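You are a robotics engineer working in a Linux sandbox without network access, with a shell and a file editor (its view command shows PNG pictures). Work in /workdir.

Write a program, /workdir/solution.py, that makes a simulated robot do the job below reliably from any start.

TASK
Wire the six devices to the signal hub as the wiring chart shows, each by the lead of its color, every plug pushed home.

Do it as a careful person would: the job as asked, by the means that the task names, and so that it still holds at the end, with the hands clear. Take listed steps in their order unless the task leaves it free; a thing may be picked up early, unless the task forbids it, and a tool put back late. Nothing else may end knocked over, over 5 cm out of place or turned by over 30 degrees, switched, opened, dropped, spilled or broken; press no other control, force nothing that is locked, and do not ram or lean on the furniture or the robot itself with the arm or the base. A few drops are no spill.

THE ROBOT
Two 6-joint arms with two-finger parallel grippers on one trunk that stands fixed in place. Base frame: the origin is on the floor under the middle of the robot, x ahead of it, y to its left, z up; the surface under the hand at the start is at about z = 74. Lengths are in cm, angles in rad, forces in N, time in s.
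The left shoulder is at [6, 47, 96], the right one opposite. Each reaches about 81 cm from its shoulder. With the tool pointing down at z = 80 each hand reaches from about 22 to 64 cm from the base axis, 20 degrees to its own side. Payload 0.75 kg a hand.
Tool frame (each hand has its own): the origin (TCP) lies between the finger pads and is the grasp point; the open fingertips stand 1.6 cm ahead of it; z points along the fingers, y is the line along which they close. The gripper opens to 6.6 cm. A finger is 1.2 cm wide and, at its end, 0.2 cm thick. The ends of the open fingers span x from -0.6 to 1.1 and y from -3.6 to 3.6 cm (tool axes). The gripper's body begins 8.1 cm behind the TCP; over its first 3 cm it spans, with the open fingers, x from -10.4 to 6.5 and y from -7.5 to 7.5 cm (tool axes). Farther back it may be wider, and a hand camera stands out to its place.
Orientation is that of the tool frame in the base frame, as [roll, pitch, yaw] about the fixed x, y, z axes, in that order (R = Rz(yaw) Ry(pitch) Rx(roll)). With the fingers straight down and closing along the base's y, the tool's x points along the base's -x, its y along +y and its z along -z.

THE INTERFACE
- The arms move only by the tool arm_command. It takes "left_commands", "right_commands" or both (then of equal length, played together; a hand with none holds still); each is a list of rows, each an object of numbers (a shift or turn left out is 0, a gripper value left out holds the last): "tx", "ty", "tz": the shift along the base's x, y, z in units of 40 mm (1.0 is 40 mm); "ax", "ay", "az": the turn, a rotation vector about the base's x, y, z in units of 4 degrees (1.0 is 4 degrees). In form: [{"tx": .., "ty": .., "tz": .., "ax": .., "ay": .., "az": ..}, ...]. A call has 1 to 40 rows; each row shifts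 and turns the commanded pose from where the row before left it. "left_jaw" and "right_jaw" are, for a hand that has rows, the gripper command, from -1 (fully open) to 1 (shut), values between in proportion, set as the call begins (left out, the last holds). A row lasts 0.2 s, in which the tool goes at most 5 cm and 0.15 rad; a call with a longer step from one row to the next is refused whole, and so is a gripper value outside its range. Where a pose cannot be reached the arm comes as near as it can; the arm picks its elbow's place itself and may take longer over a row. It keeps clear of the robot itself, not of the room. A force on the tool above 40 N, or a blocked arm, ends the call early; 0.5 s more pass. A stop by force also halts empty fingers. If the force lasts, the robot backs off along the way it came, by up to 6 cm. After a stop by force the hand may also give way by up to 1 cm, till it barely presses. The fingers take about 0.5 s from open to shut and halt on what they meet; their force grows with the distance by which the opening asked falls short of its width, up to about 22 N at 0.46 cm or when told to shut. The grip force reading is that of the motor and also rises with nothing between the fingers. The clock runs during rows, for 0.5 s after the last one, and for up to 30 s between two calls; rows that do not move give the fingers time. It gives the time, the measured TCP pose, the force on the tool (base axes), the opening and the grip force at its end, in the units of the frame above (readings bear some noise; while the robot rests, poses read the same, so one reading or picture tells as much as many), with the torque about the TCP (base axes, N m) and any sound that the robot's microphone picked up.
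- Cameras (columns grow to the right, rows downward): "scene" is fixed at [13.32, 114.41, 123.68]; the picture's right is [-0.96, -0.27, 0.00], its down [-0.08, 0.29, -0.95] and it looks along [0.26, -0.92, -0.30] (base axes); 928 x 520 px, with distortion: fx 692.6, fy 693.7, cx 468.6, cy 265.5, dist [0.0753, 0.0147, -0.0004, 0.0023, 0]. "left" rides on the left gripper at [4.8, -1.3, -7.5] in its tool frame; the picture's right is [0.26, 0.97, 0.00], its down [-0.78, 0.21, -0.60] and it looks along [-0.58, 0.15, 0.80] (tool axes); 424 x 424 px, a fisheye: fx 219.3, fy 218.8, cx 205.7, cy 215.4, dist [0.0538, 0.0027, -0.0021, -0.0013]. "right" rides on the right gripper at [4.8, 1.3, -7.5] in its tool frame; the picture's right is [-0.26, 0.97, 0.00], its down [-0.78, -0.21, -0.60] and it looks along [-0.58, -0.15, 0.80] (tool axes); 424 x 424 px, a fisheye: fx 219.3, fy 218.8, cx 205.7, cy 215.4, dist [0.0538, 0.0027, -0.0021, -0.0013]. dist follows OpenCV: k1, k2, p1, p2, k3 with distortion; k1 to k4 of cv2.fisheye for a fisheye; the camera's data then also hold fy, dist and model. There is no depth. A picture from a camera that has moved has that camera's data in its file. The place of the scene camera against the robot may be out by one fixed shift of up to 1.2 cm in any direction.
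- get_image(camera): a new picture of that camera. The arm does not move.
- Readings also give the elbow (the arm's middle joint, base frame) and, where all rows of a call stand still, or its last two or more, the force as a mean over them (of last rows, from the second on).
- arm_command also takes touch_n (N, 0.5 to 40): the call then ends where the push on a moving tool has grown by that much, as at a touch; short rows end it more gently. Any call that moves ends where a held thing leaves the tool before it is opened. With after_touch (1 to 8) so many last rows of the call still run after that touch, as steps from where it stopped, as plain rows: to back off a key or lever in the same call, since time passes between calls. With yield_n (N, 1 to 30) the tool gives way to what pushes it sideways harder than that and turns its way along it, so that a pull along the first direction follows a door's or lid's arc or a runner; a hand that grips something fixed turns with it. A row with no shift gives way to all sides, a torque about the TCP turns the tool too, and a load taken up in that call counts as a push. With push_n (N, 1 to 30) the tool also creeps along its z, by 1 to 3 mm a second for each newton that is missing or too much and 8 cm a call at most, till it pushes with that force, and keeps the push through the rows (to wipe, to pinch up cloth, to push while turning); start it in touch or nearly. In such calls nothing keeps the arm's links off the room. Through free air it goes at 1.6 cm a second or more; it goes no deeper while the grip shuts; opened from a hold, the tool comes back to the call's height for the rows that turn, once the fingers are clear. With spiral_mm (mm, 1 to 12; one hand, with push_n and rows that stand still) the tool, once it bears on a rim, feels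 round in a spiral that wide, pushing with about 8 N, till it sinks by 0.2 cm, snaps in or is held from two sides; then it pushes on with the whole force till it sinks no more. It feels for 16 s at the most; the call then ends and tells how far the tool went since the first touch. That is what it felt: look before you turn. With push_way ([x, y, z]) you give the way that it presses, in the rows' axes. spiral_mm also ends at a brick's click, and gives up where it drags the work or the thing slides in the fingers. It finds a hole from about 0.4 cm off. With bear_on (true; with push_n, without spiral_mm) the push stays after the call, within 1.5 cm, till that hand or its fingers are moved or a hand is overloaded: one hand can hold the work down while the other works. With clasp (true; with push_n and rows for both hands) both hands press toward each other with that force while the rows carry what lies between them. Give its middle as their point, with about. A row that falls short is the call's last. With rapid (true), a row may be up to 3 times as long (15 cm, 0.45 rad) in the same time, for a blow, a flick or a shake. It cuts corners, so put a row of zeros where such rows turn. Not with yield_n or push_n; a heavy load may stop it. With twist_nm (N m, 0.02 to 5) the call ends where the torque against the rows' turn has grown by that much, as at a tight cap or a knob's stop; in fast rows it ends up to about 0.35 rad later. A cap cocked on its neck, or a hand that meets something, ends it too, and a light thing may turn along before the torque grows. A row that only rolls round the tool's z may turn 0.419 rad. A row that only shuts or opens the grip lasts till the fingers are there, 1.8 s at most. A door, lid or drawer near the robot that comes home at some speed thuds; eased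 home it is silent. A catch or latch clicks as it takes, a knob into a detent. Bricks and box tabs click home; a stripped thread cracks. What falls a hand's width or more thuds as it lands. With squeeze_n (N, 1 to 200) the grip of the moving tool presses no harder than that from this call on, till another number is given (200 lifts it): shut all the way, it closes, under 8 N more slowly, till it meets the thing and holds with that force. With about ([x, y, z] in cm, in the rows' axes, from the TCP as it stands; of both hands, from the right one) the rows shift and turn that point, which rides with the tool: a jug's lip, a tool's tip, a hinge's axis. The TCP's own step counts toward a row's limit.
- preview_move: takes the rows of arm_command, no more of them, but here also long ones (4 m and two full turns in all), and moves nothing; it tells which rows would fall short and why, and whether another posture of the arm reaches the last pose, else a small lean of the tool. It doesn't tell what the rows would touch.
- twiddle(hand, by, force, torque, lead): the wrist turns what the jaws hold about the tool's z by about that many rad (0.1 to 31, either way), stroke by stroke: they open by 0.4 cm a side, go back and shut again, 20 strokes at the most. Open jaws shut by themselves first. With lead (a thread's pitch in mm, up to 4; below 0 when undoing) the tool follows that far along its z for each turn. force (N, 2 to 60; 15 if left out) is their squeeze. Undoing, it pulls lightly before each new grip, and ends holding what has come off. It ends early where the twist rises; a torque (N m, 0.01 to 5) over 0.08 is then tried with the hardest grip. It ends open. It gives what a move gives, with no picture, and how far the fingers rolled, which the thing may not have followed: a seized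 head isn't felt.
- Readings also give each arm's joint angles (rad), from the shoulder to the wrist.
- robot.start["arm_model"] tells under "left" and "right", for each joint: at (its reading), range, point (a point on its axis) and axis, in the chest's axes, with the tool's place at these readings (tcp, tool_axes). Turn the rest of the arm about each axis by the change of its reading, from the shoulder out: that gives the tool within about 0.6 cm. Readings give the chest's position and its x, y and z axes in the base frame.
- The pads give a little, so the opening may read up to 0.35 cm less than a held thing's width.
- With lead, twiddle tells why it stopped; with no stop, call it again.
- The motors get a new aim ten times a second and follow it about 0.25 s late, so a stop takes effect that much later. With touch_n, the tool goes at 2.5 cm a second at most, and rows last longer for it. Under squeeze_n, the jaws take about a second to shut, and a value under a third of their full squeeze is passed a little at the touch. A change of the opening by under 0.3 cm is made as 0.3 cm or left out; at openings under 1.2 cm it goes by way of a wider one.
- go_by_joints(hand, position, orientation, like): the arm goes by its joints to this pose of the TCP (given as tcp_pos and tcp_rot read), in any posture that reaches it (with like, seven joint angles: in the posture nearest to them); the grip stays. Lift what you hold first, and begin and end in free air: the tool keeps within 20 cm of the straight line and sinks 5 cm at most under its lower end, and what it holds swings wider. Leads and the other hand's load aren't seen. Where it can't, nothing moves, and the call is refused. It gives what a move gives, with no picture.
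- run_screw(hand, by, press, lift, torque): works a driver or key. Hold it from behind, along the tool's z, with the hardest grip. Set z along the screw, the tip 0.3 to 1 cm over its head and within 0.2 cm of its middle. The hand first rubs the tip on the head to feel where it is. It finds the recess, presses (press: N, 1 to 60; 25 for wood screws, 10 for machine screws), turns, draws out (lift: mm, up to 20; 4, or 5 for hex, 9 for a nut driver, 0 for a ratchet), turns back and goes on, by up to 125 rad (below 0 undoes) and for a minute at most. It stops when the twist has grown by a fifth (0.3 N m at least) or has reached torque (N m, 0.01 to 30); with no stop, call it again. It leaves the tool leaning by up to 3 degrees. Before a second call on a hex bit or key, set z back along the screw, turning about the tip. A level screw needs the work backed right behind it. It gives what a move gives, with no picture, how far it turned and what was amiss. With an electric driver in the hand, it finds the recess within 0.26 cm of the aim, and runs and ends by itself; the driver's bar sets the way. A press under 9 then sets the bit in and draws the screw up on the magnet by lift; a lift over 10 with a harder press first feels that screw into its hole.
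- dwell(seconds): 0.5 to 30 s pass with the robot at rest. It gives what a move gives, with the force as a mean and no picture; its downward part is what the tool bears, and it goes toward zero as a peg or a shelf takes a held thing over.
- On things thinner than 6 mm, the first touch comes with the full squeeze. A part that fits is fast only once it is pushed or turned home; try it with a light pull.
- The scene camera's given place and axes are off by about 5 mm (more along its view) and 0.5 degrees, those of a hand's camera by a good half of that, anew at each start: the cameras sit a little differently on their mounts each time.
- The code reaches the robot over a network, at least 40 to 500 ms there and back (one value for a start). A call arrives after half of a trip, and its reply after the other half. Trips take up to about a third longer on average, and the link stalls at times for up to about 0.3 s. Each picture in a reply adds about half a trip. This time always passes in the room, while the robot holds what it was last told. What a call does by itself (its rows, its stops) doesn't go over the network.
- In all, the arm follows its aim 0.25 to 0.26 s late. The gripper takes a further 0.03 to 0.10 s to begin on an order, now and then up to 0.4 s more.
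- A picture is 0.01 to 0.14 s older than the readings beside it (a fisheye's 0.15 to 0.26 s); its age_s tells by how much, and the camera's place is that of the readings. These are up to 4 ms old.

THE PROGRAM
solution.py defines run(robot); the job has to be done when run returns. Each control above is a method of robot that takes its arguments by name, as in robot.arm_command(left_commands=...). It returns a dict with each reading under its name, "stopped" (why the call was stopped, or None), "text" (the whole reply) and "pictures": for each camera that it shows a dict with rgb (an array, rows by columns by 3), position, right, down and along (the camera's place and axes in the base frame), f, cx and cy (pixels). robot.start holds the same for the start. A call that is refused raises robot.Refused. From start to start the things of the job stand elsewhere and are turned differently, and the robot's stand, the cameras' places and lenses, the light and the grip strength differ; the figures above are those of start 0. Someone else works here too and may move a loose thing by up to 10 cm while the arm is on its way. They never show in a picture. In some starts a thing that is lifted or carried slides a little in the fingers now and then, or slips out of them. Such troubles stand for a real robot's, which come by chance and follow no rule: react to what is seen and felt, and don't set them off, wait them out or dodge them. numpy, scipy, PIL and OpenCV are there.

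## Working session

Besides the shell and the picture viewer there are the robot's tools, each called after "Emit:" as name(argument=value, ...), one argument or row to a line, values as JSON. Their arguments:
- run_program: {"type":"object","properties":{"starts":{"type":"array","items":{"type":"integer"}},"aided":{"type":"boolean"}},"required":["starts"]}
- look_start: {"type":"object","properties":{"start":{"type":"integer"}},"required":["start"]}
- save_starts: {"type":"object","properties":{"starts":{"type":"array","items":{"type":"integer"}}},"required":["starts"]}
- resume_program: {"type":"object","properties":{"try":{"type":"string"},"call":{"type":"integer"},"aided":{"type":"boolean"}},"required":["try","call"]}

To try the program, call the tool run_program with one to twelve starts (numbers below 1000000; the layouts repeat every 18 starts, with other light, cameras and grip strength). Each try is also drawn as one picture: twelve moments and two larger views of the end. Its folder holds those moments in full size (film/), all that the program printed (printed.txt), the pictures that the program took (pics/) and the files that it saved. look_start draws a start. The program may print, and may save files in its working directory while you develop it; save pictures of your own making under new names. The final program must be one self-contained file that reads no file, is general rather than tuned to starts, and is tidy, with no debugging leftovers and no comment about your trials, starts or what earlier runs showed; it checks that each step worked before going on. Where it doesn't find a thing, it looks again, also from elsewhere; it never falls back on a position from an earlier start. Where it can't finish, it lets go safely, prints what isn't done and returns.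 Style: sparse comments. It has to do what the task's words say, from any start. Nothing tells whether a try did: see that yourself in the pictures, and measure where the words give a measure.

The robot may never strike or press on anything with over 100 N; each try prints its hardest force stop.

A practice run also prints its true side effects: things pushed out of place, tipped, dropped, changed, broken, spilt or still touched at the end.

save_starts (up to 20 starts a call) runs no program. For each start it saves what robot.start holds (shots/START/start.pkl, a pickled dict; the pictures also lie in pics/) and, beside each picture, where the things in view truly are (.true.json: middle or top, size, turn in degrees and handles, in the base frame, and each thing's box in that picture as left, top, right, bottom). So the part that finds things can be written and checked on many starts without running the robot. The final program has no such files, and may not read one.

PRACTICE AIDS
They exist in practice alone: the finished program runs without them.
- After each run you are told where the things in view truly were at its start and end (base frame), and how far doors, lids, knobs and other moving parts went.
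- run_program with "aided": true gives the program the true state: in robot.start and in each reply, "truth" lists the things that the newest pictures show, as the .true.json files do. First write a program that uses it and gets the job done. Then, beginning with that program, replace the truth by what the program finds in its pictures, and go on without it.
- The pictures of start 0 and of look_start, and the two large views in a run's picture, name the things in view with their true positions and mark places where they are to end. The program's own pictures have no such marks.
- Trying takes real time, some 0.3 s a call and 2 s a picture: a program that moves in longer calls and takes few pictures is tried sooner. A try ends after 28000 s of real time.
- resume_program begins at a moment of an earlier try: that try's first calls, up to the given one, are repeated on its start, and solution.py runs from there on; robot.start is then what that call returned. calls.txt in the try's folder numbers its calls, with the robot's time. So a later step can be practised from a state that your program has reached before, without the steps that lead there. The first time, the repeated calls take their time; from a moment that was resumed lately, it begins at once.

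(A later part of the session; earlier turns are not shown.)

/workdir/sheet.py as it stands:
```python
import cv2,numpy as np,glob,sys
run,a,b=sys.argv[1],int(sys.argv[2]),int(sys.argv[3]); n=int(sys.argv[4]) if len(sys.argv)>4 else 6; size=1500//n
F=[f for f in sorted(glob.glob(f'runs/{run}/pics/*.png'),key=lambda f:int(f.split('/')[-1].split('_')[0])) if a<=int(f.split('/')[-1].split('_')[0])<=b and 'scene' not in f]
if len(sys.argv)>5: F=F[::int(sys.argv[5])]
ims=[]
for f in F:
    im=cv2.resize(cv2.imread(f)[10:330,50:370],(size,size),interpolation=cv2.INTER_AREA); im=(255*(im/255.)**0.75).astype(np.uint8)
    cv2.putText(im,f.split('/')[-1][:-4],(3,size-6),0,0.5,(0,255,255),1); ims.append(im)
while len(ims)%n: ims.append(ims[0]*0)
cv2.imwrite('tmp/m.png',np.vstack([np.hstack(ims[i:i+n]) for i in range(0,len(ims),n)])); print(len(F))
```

View /workdir/tmp/end_dev.png

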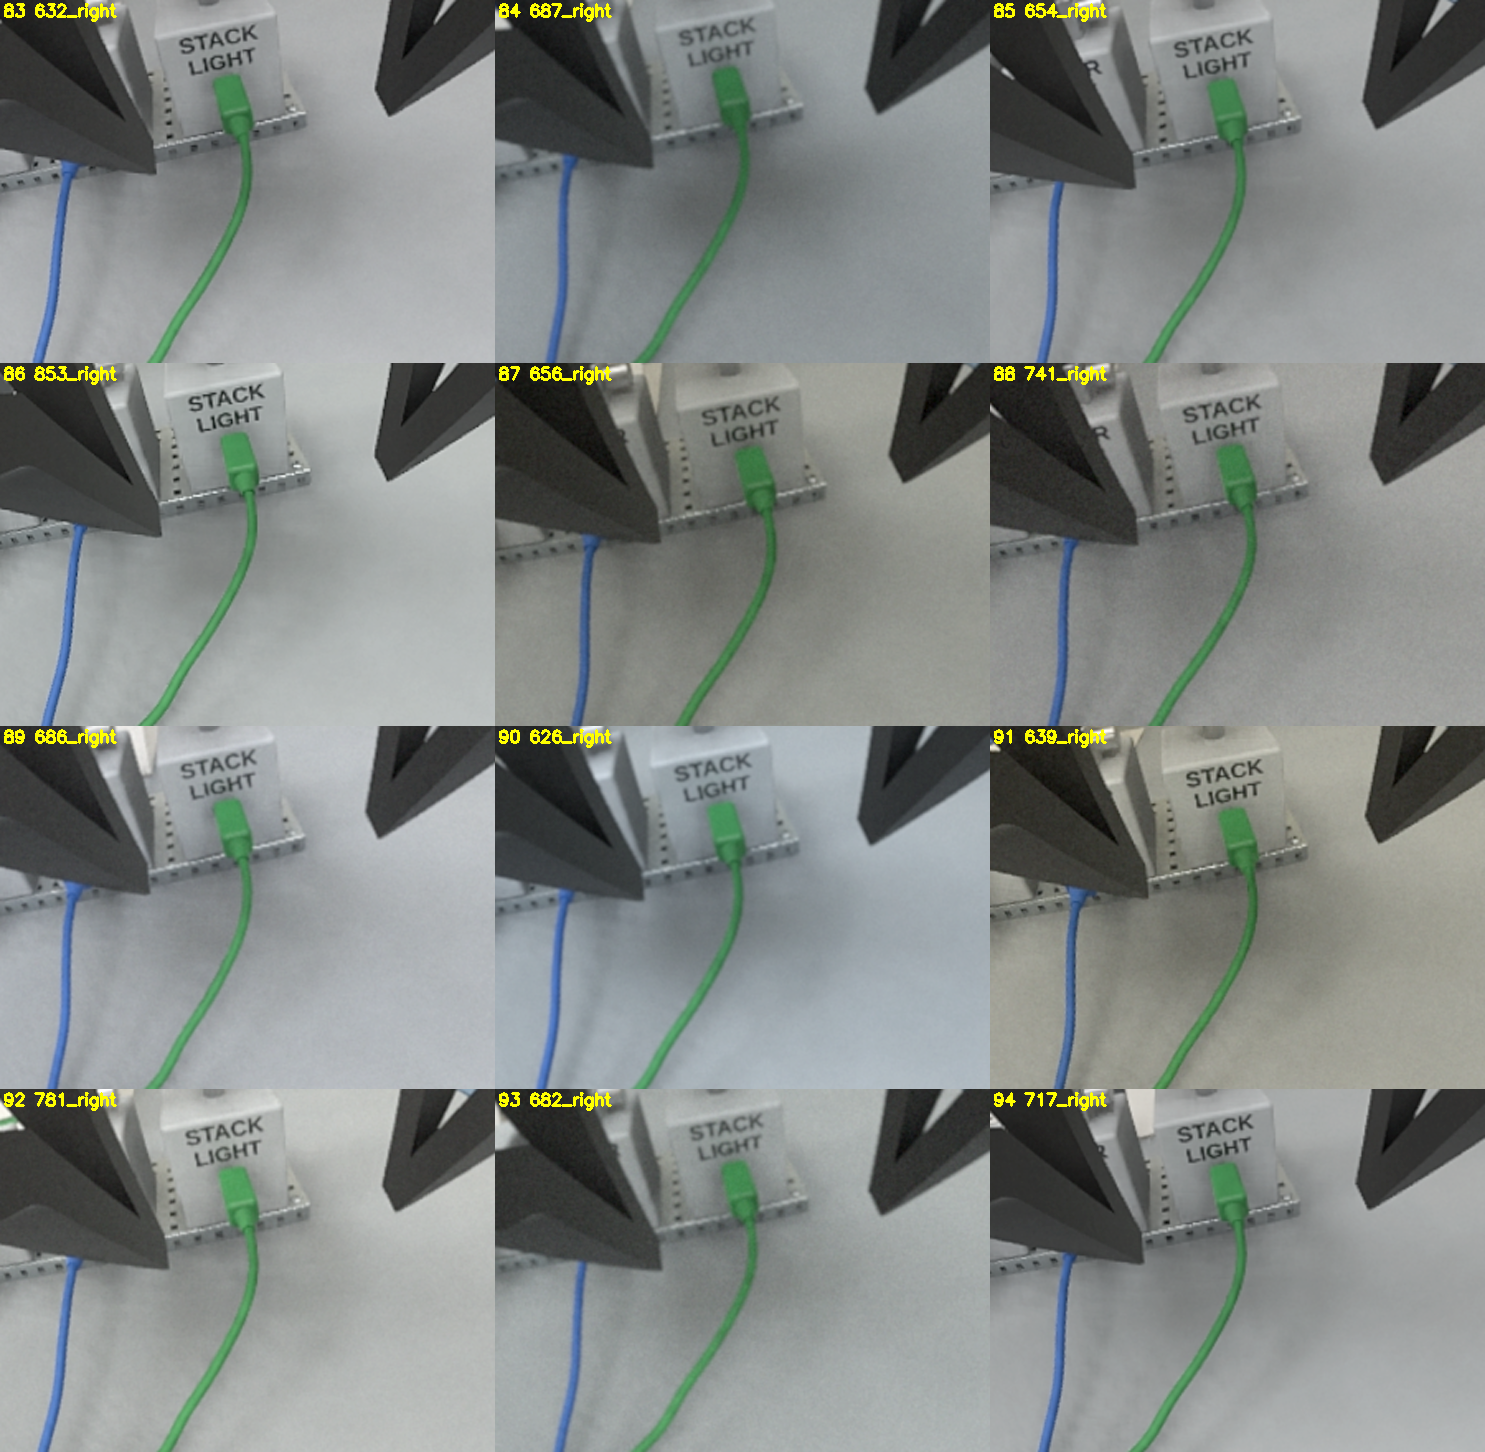

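View /workdir/runs/039_start94/film/11_1263s.png

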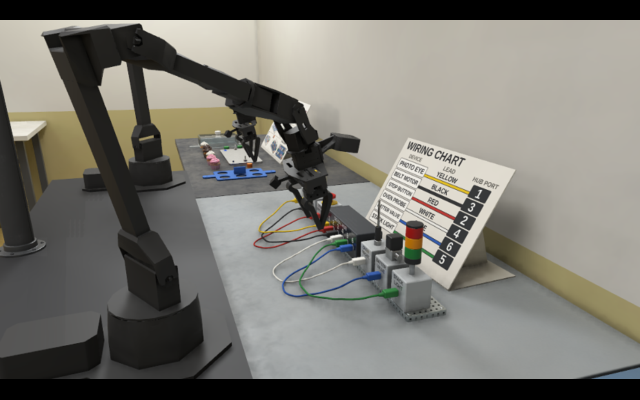

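```bash
cd /workdir && python3 sheet.py 039_start86 440 830 10 && cp tmp/m.png tmp/m86.png && python3 sheet.py 039_start92 200 760 11 && cp tmp/m.png tmp/m92.png; ./rep.sh 038 | grep -o '!!\S* [a-z ]*' | sed 's/!!\S* //' | sort | uniq -c | sort -rn
```

```text
109
127
      3 the plug has slid in the fingers lay
      2 the socket is out of reach with this grip lay
      2 the hand did not arrive
```

View /workdir/tmp/m86.png

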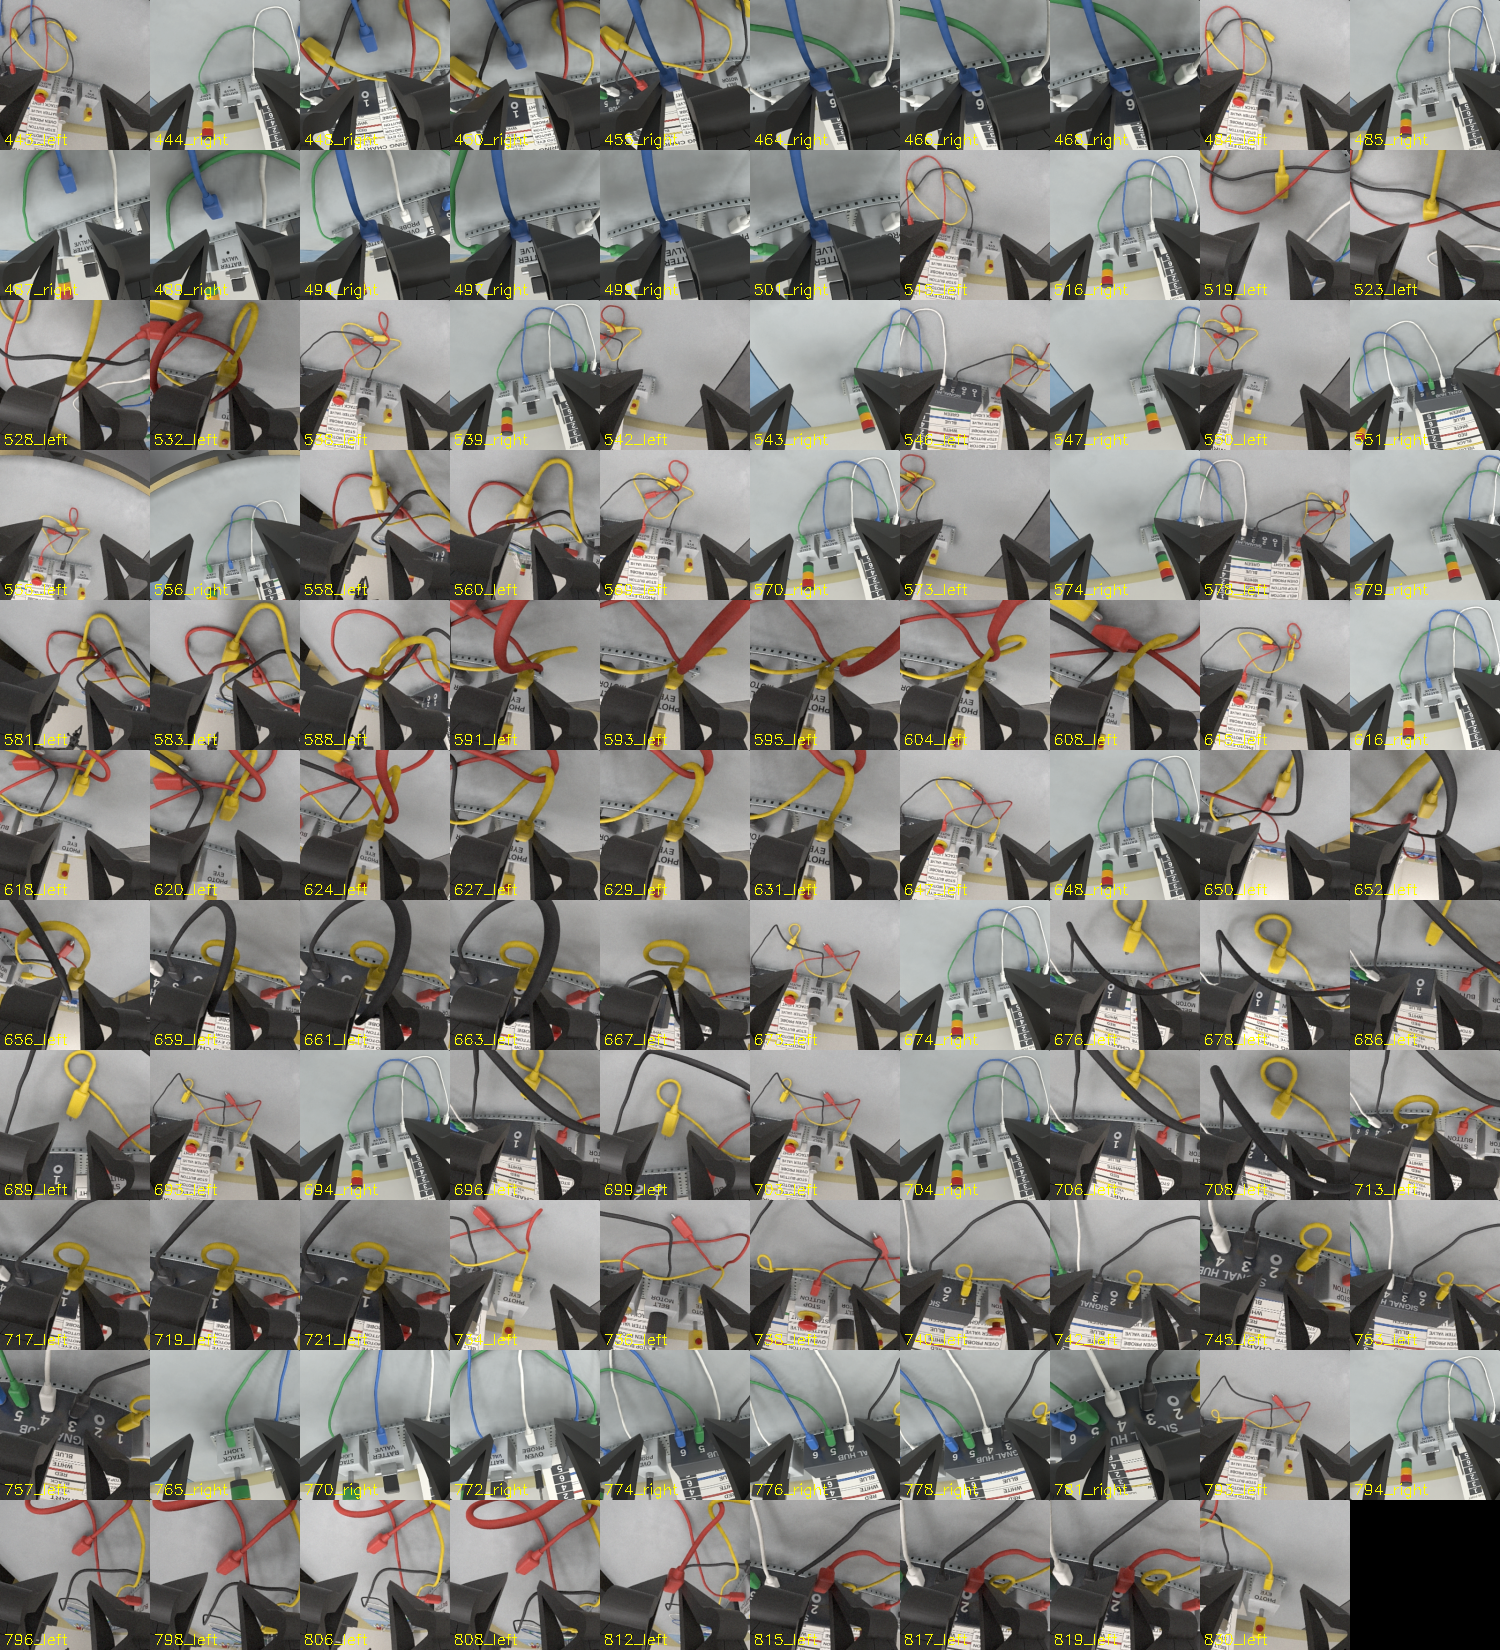

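View /workdir/tmp/m92.png

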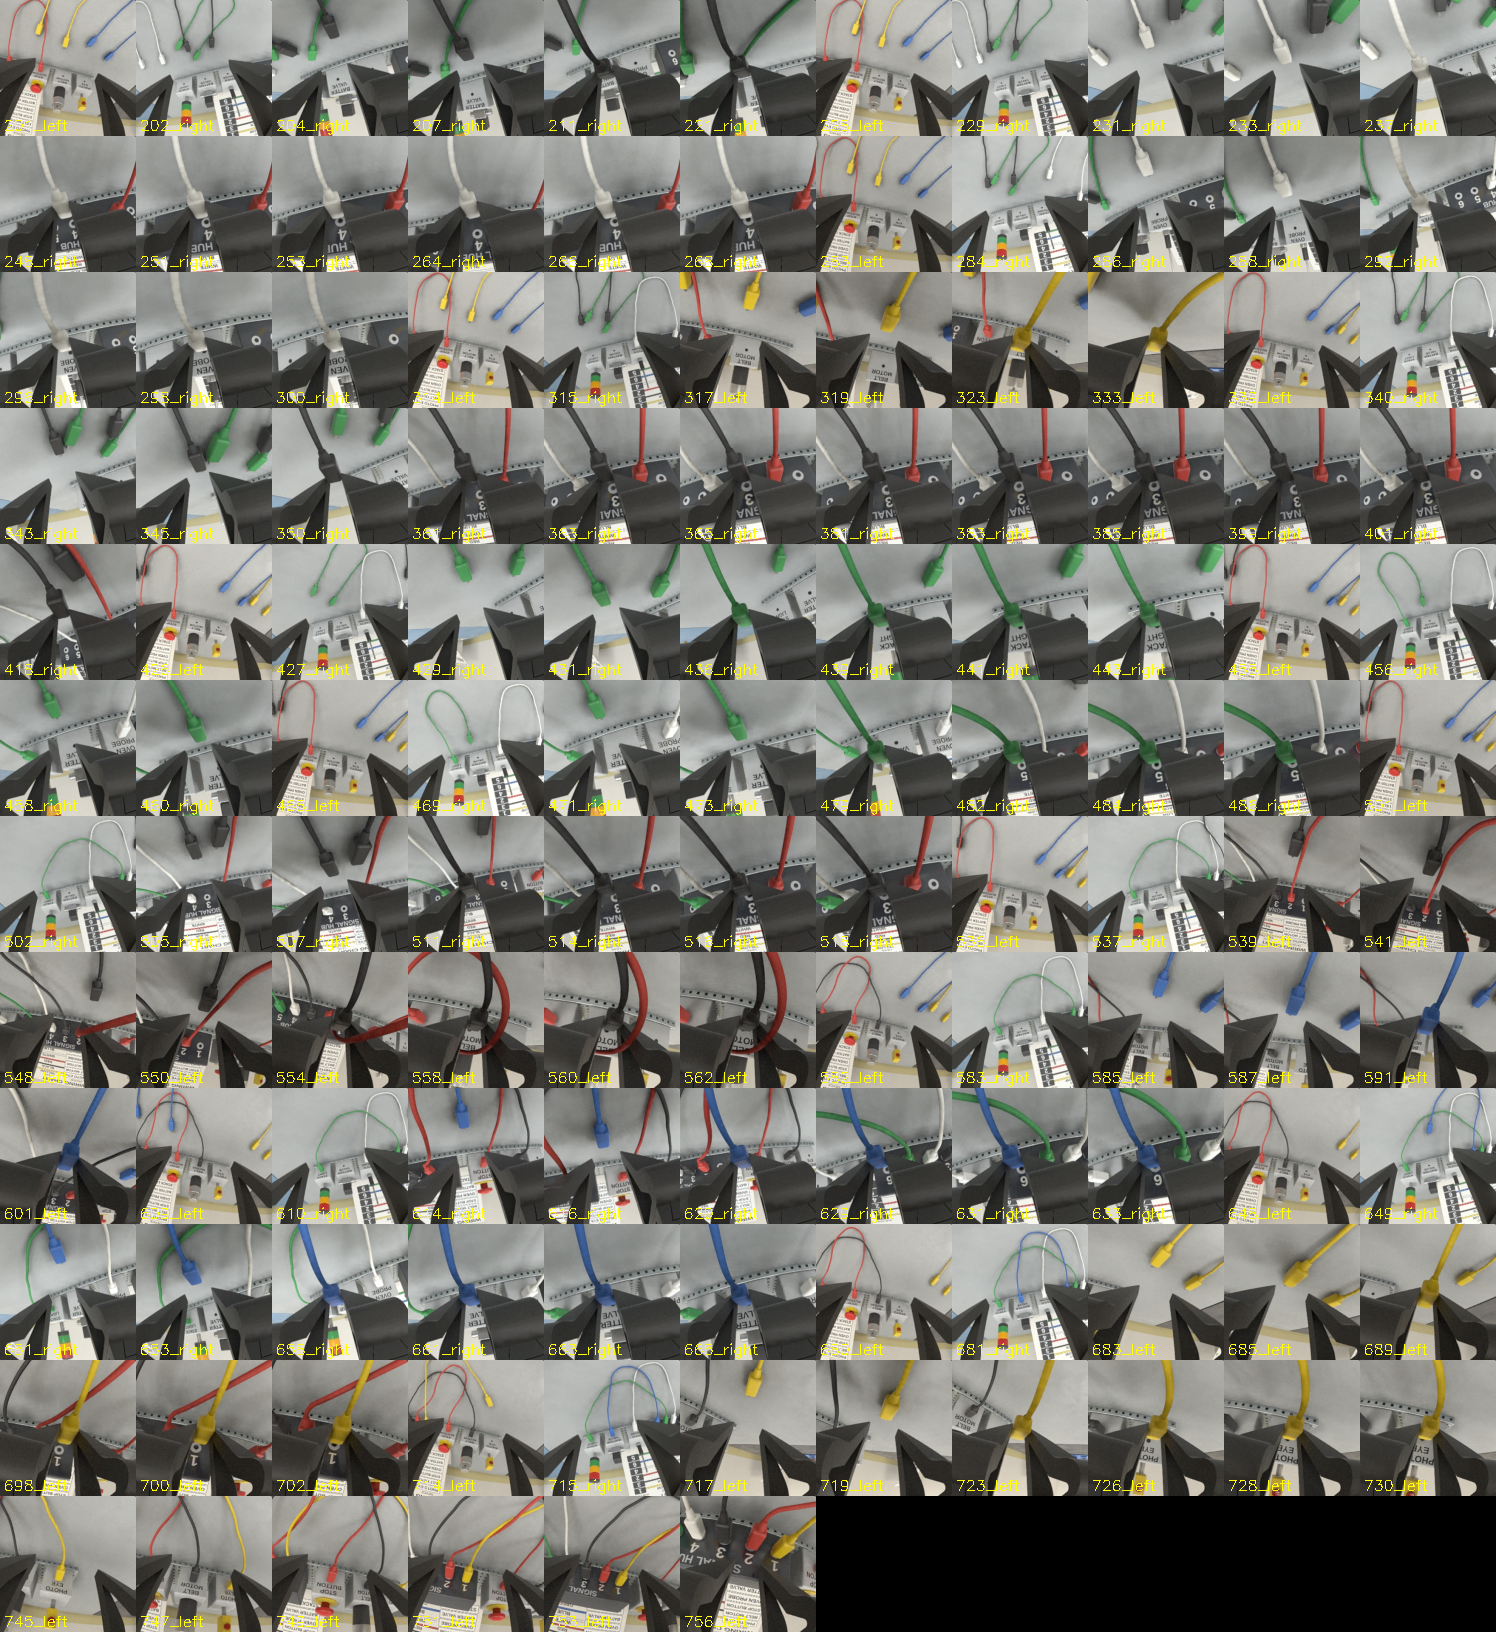

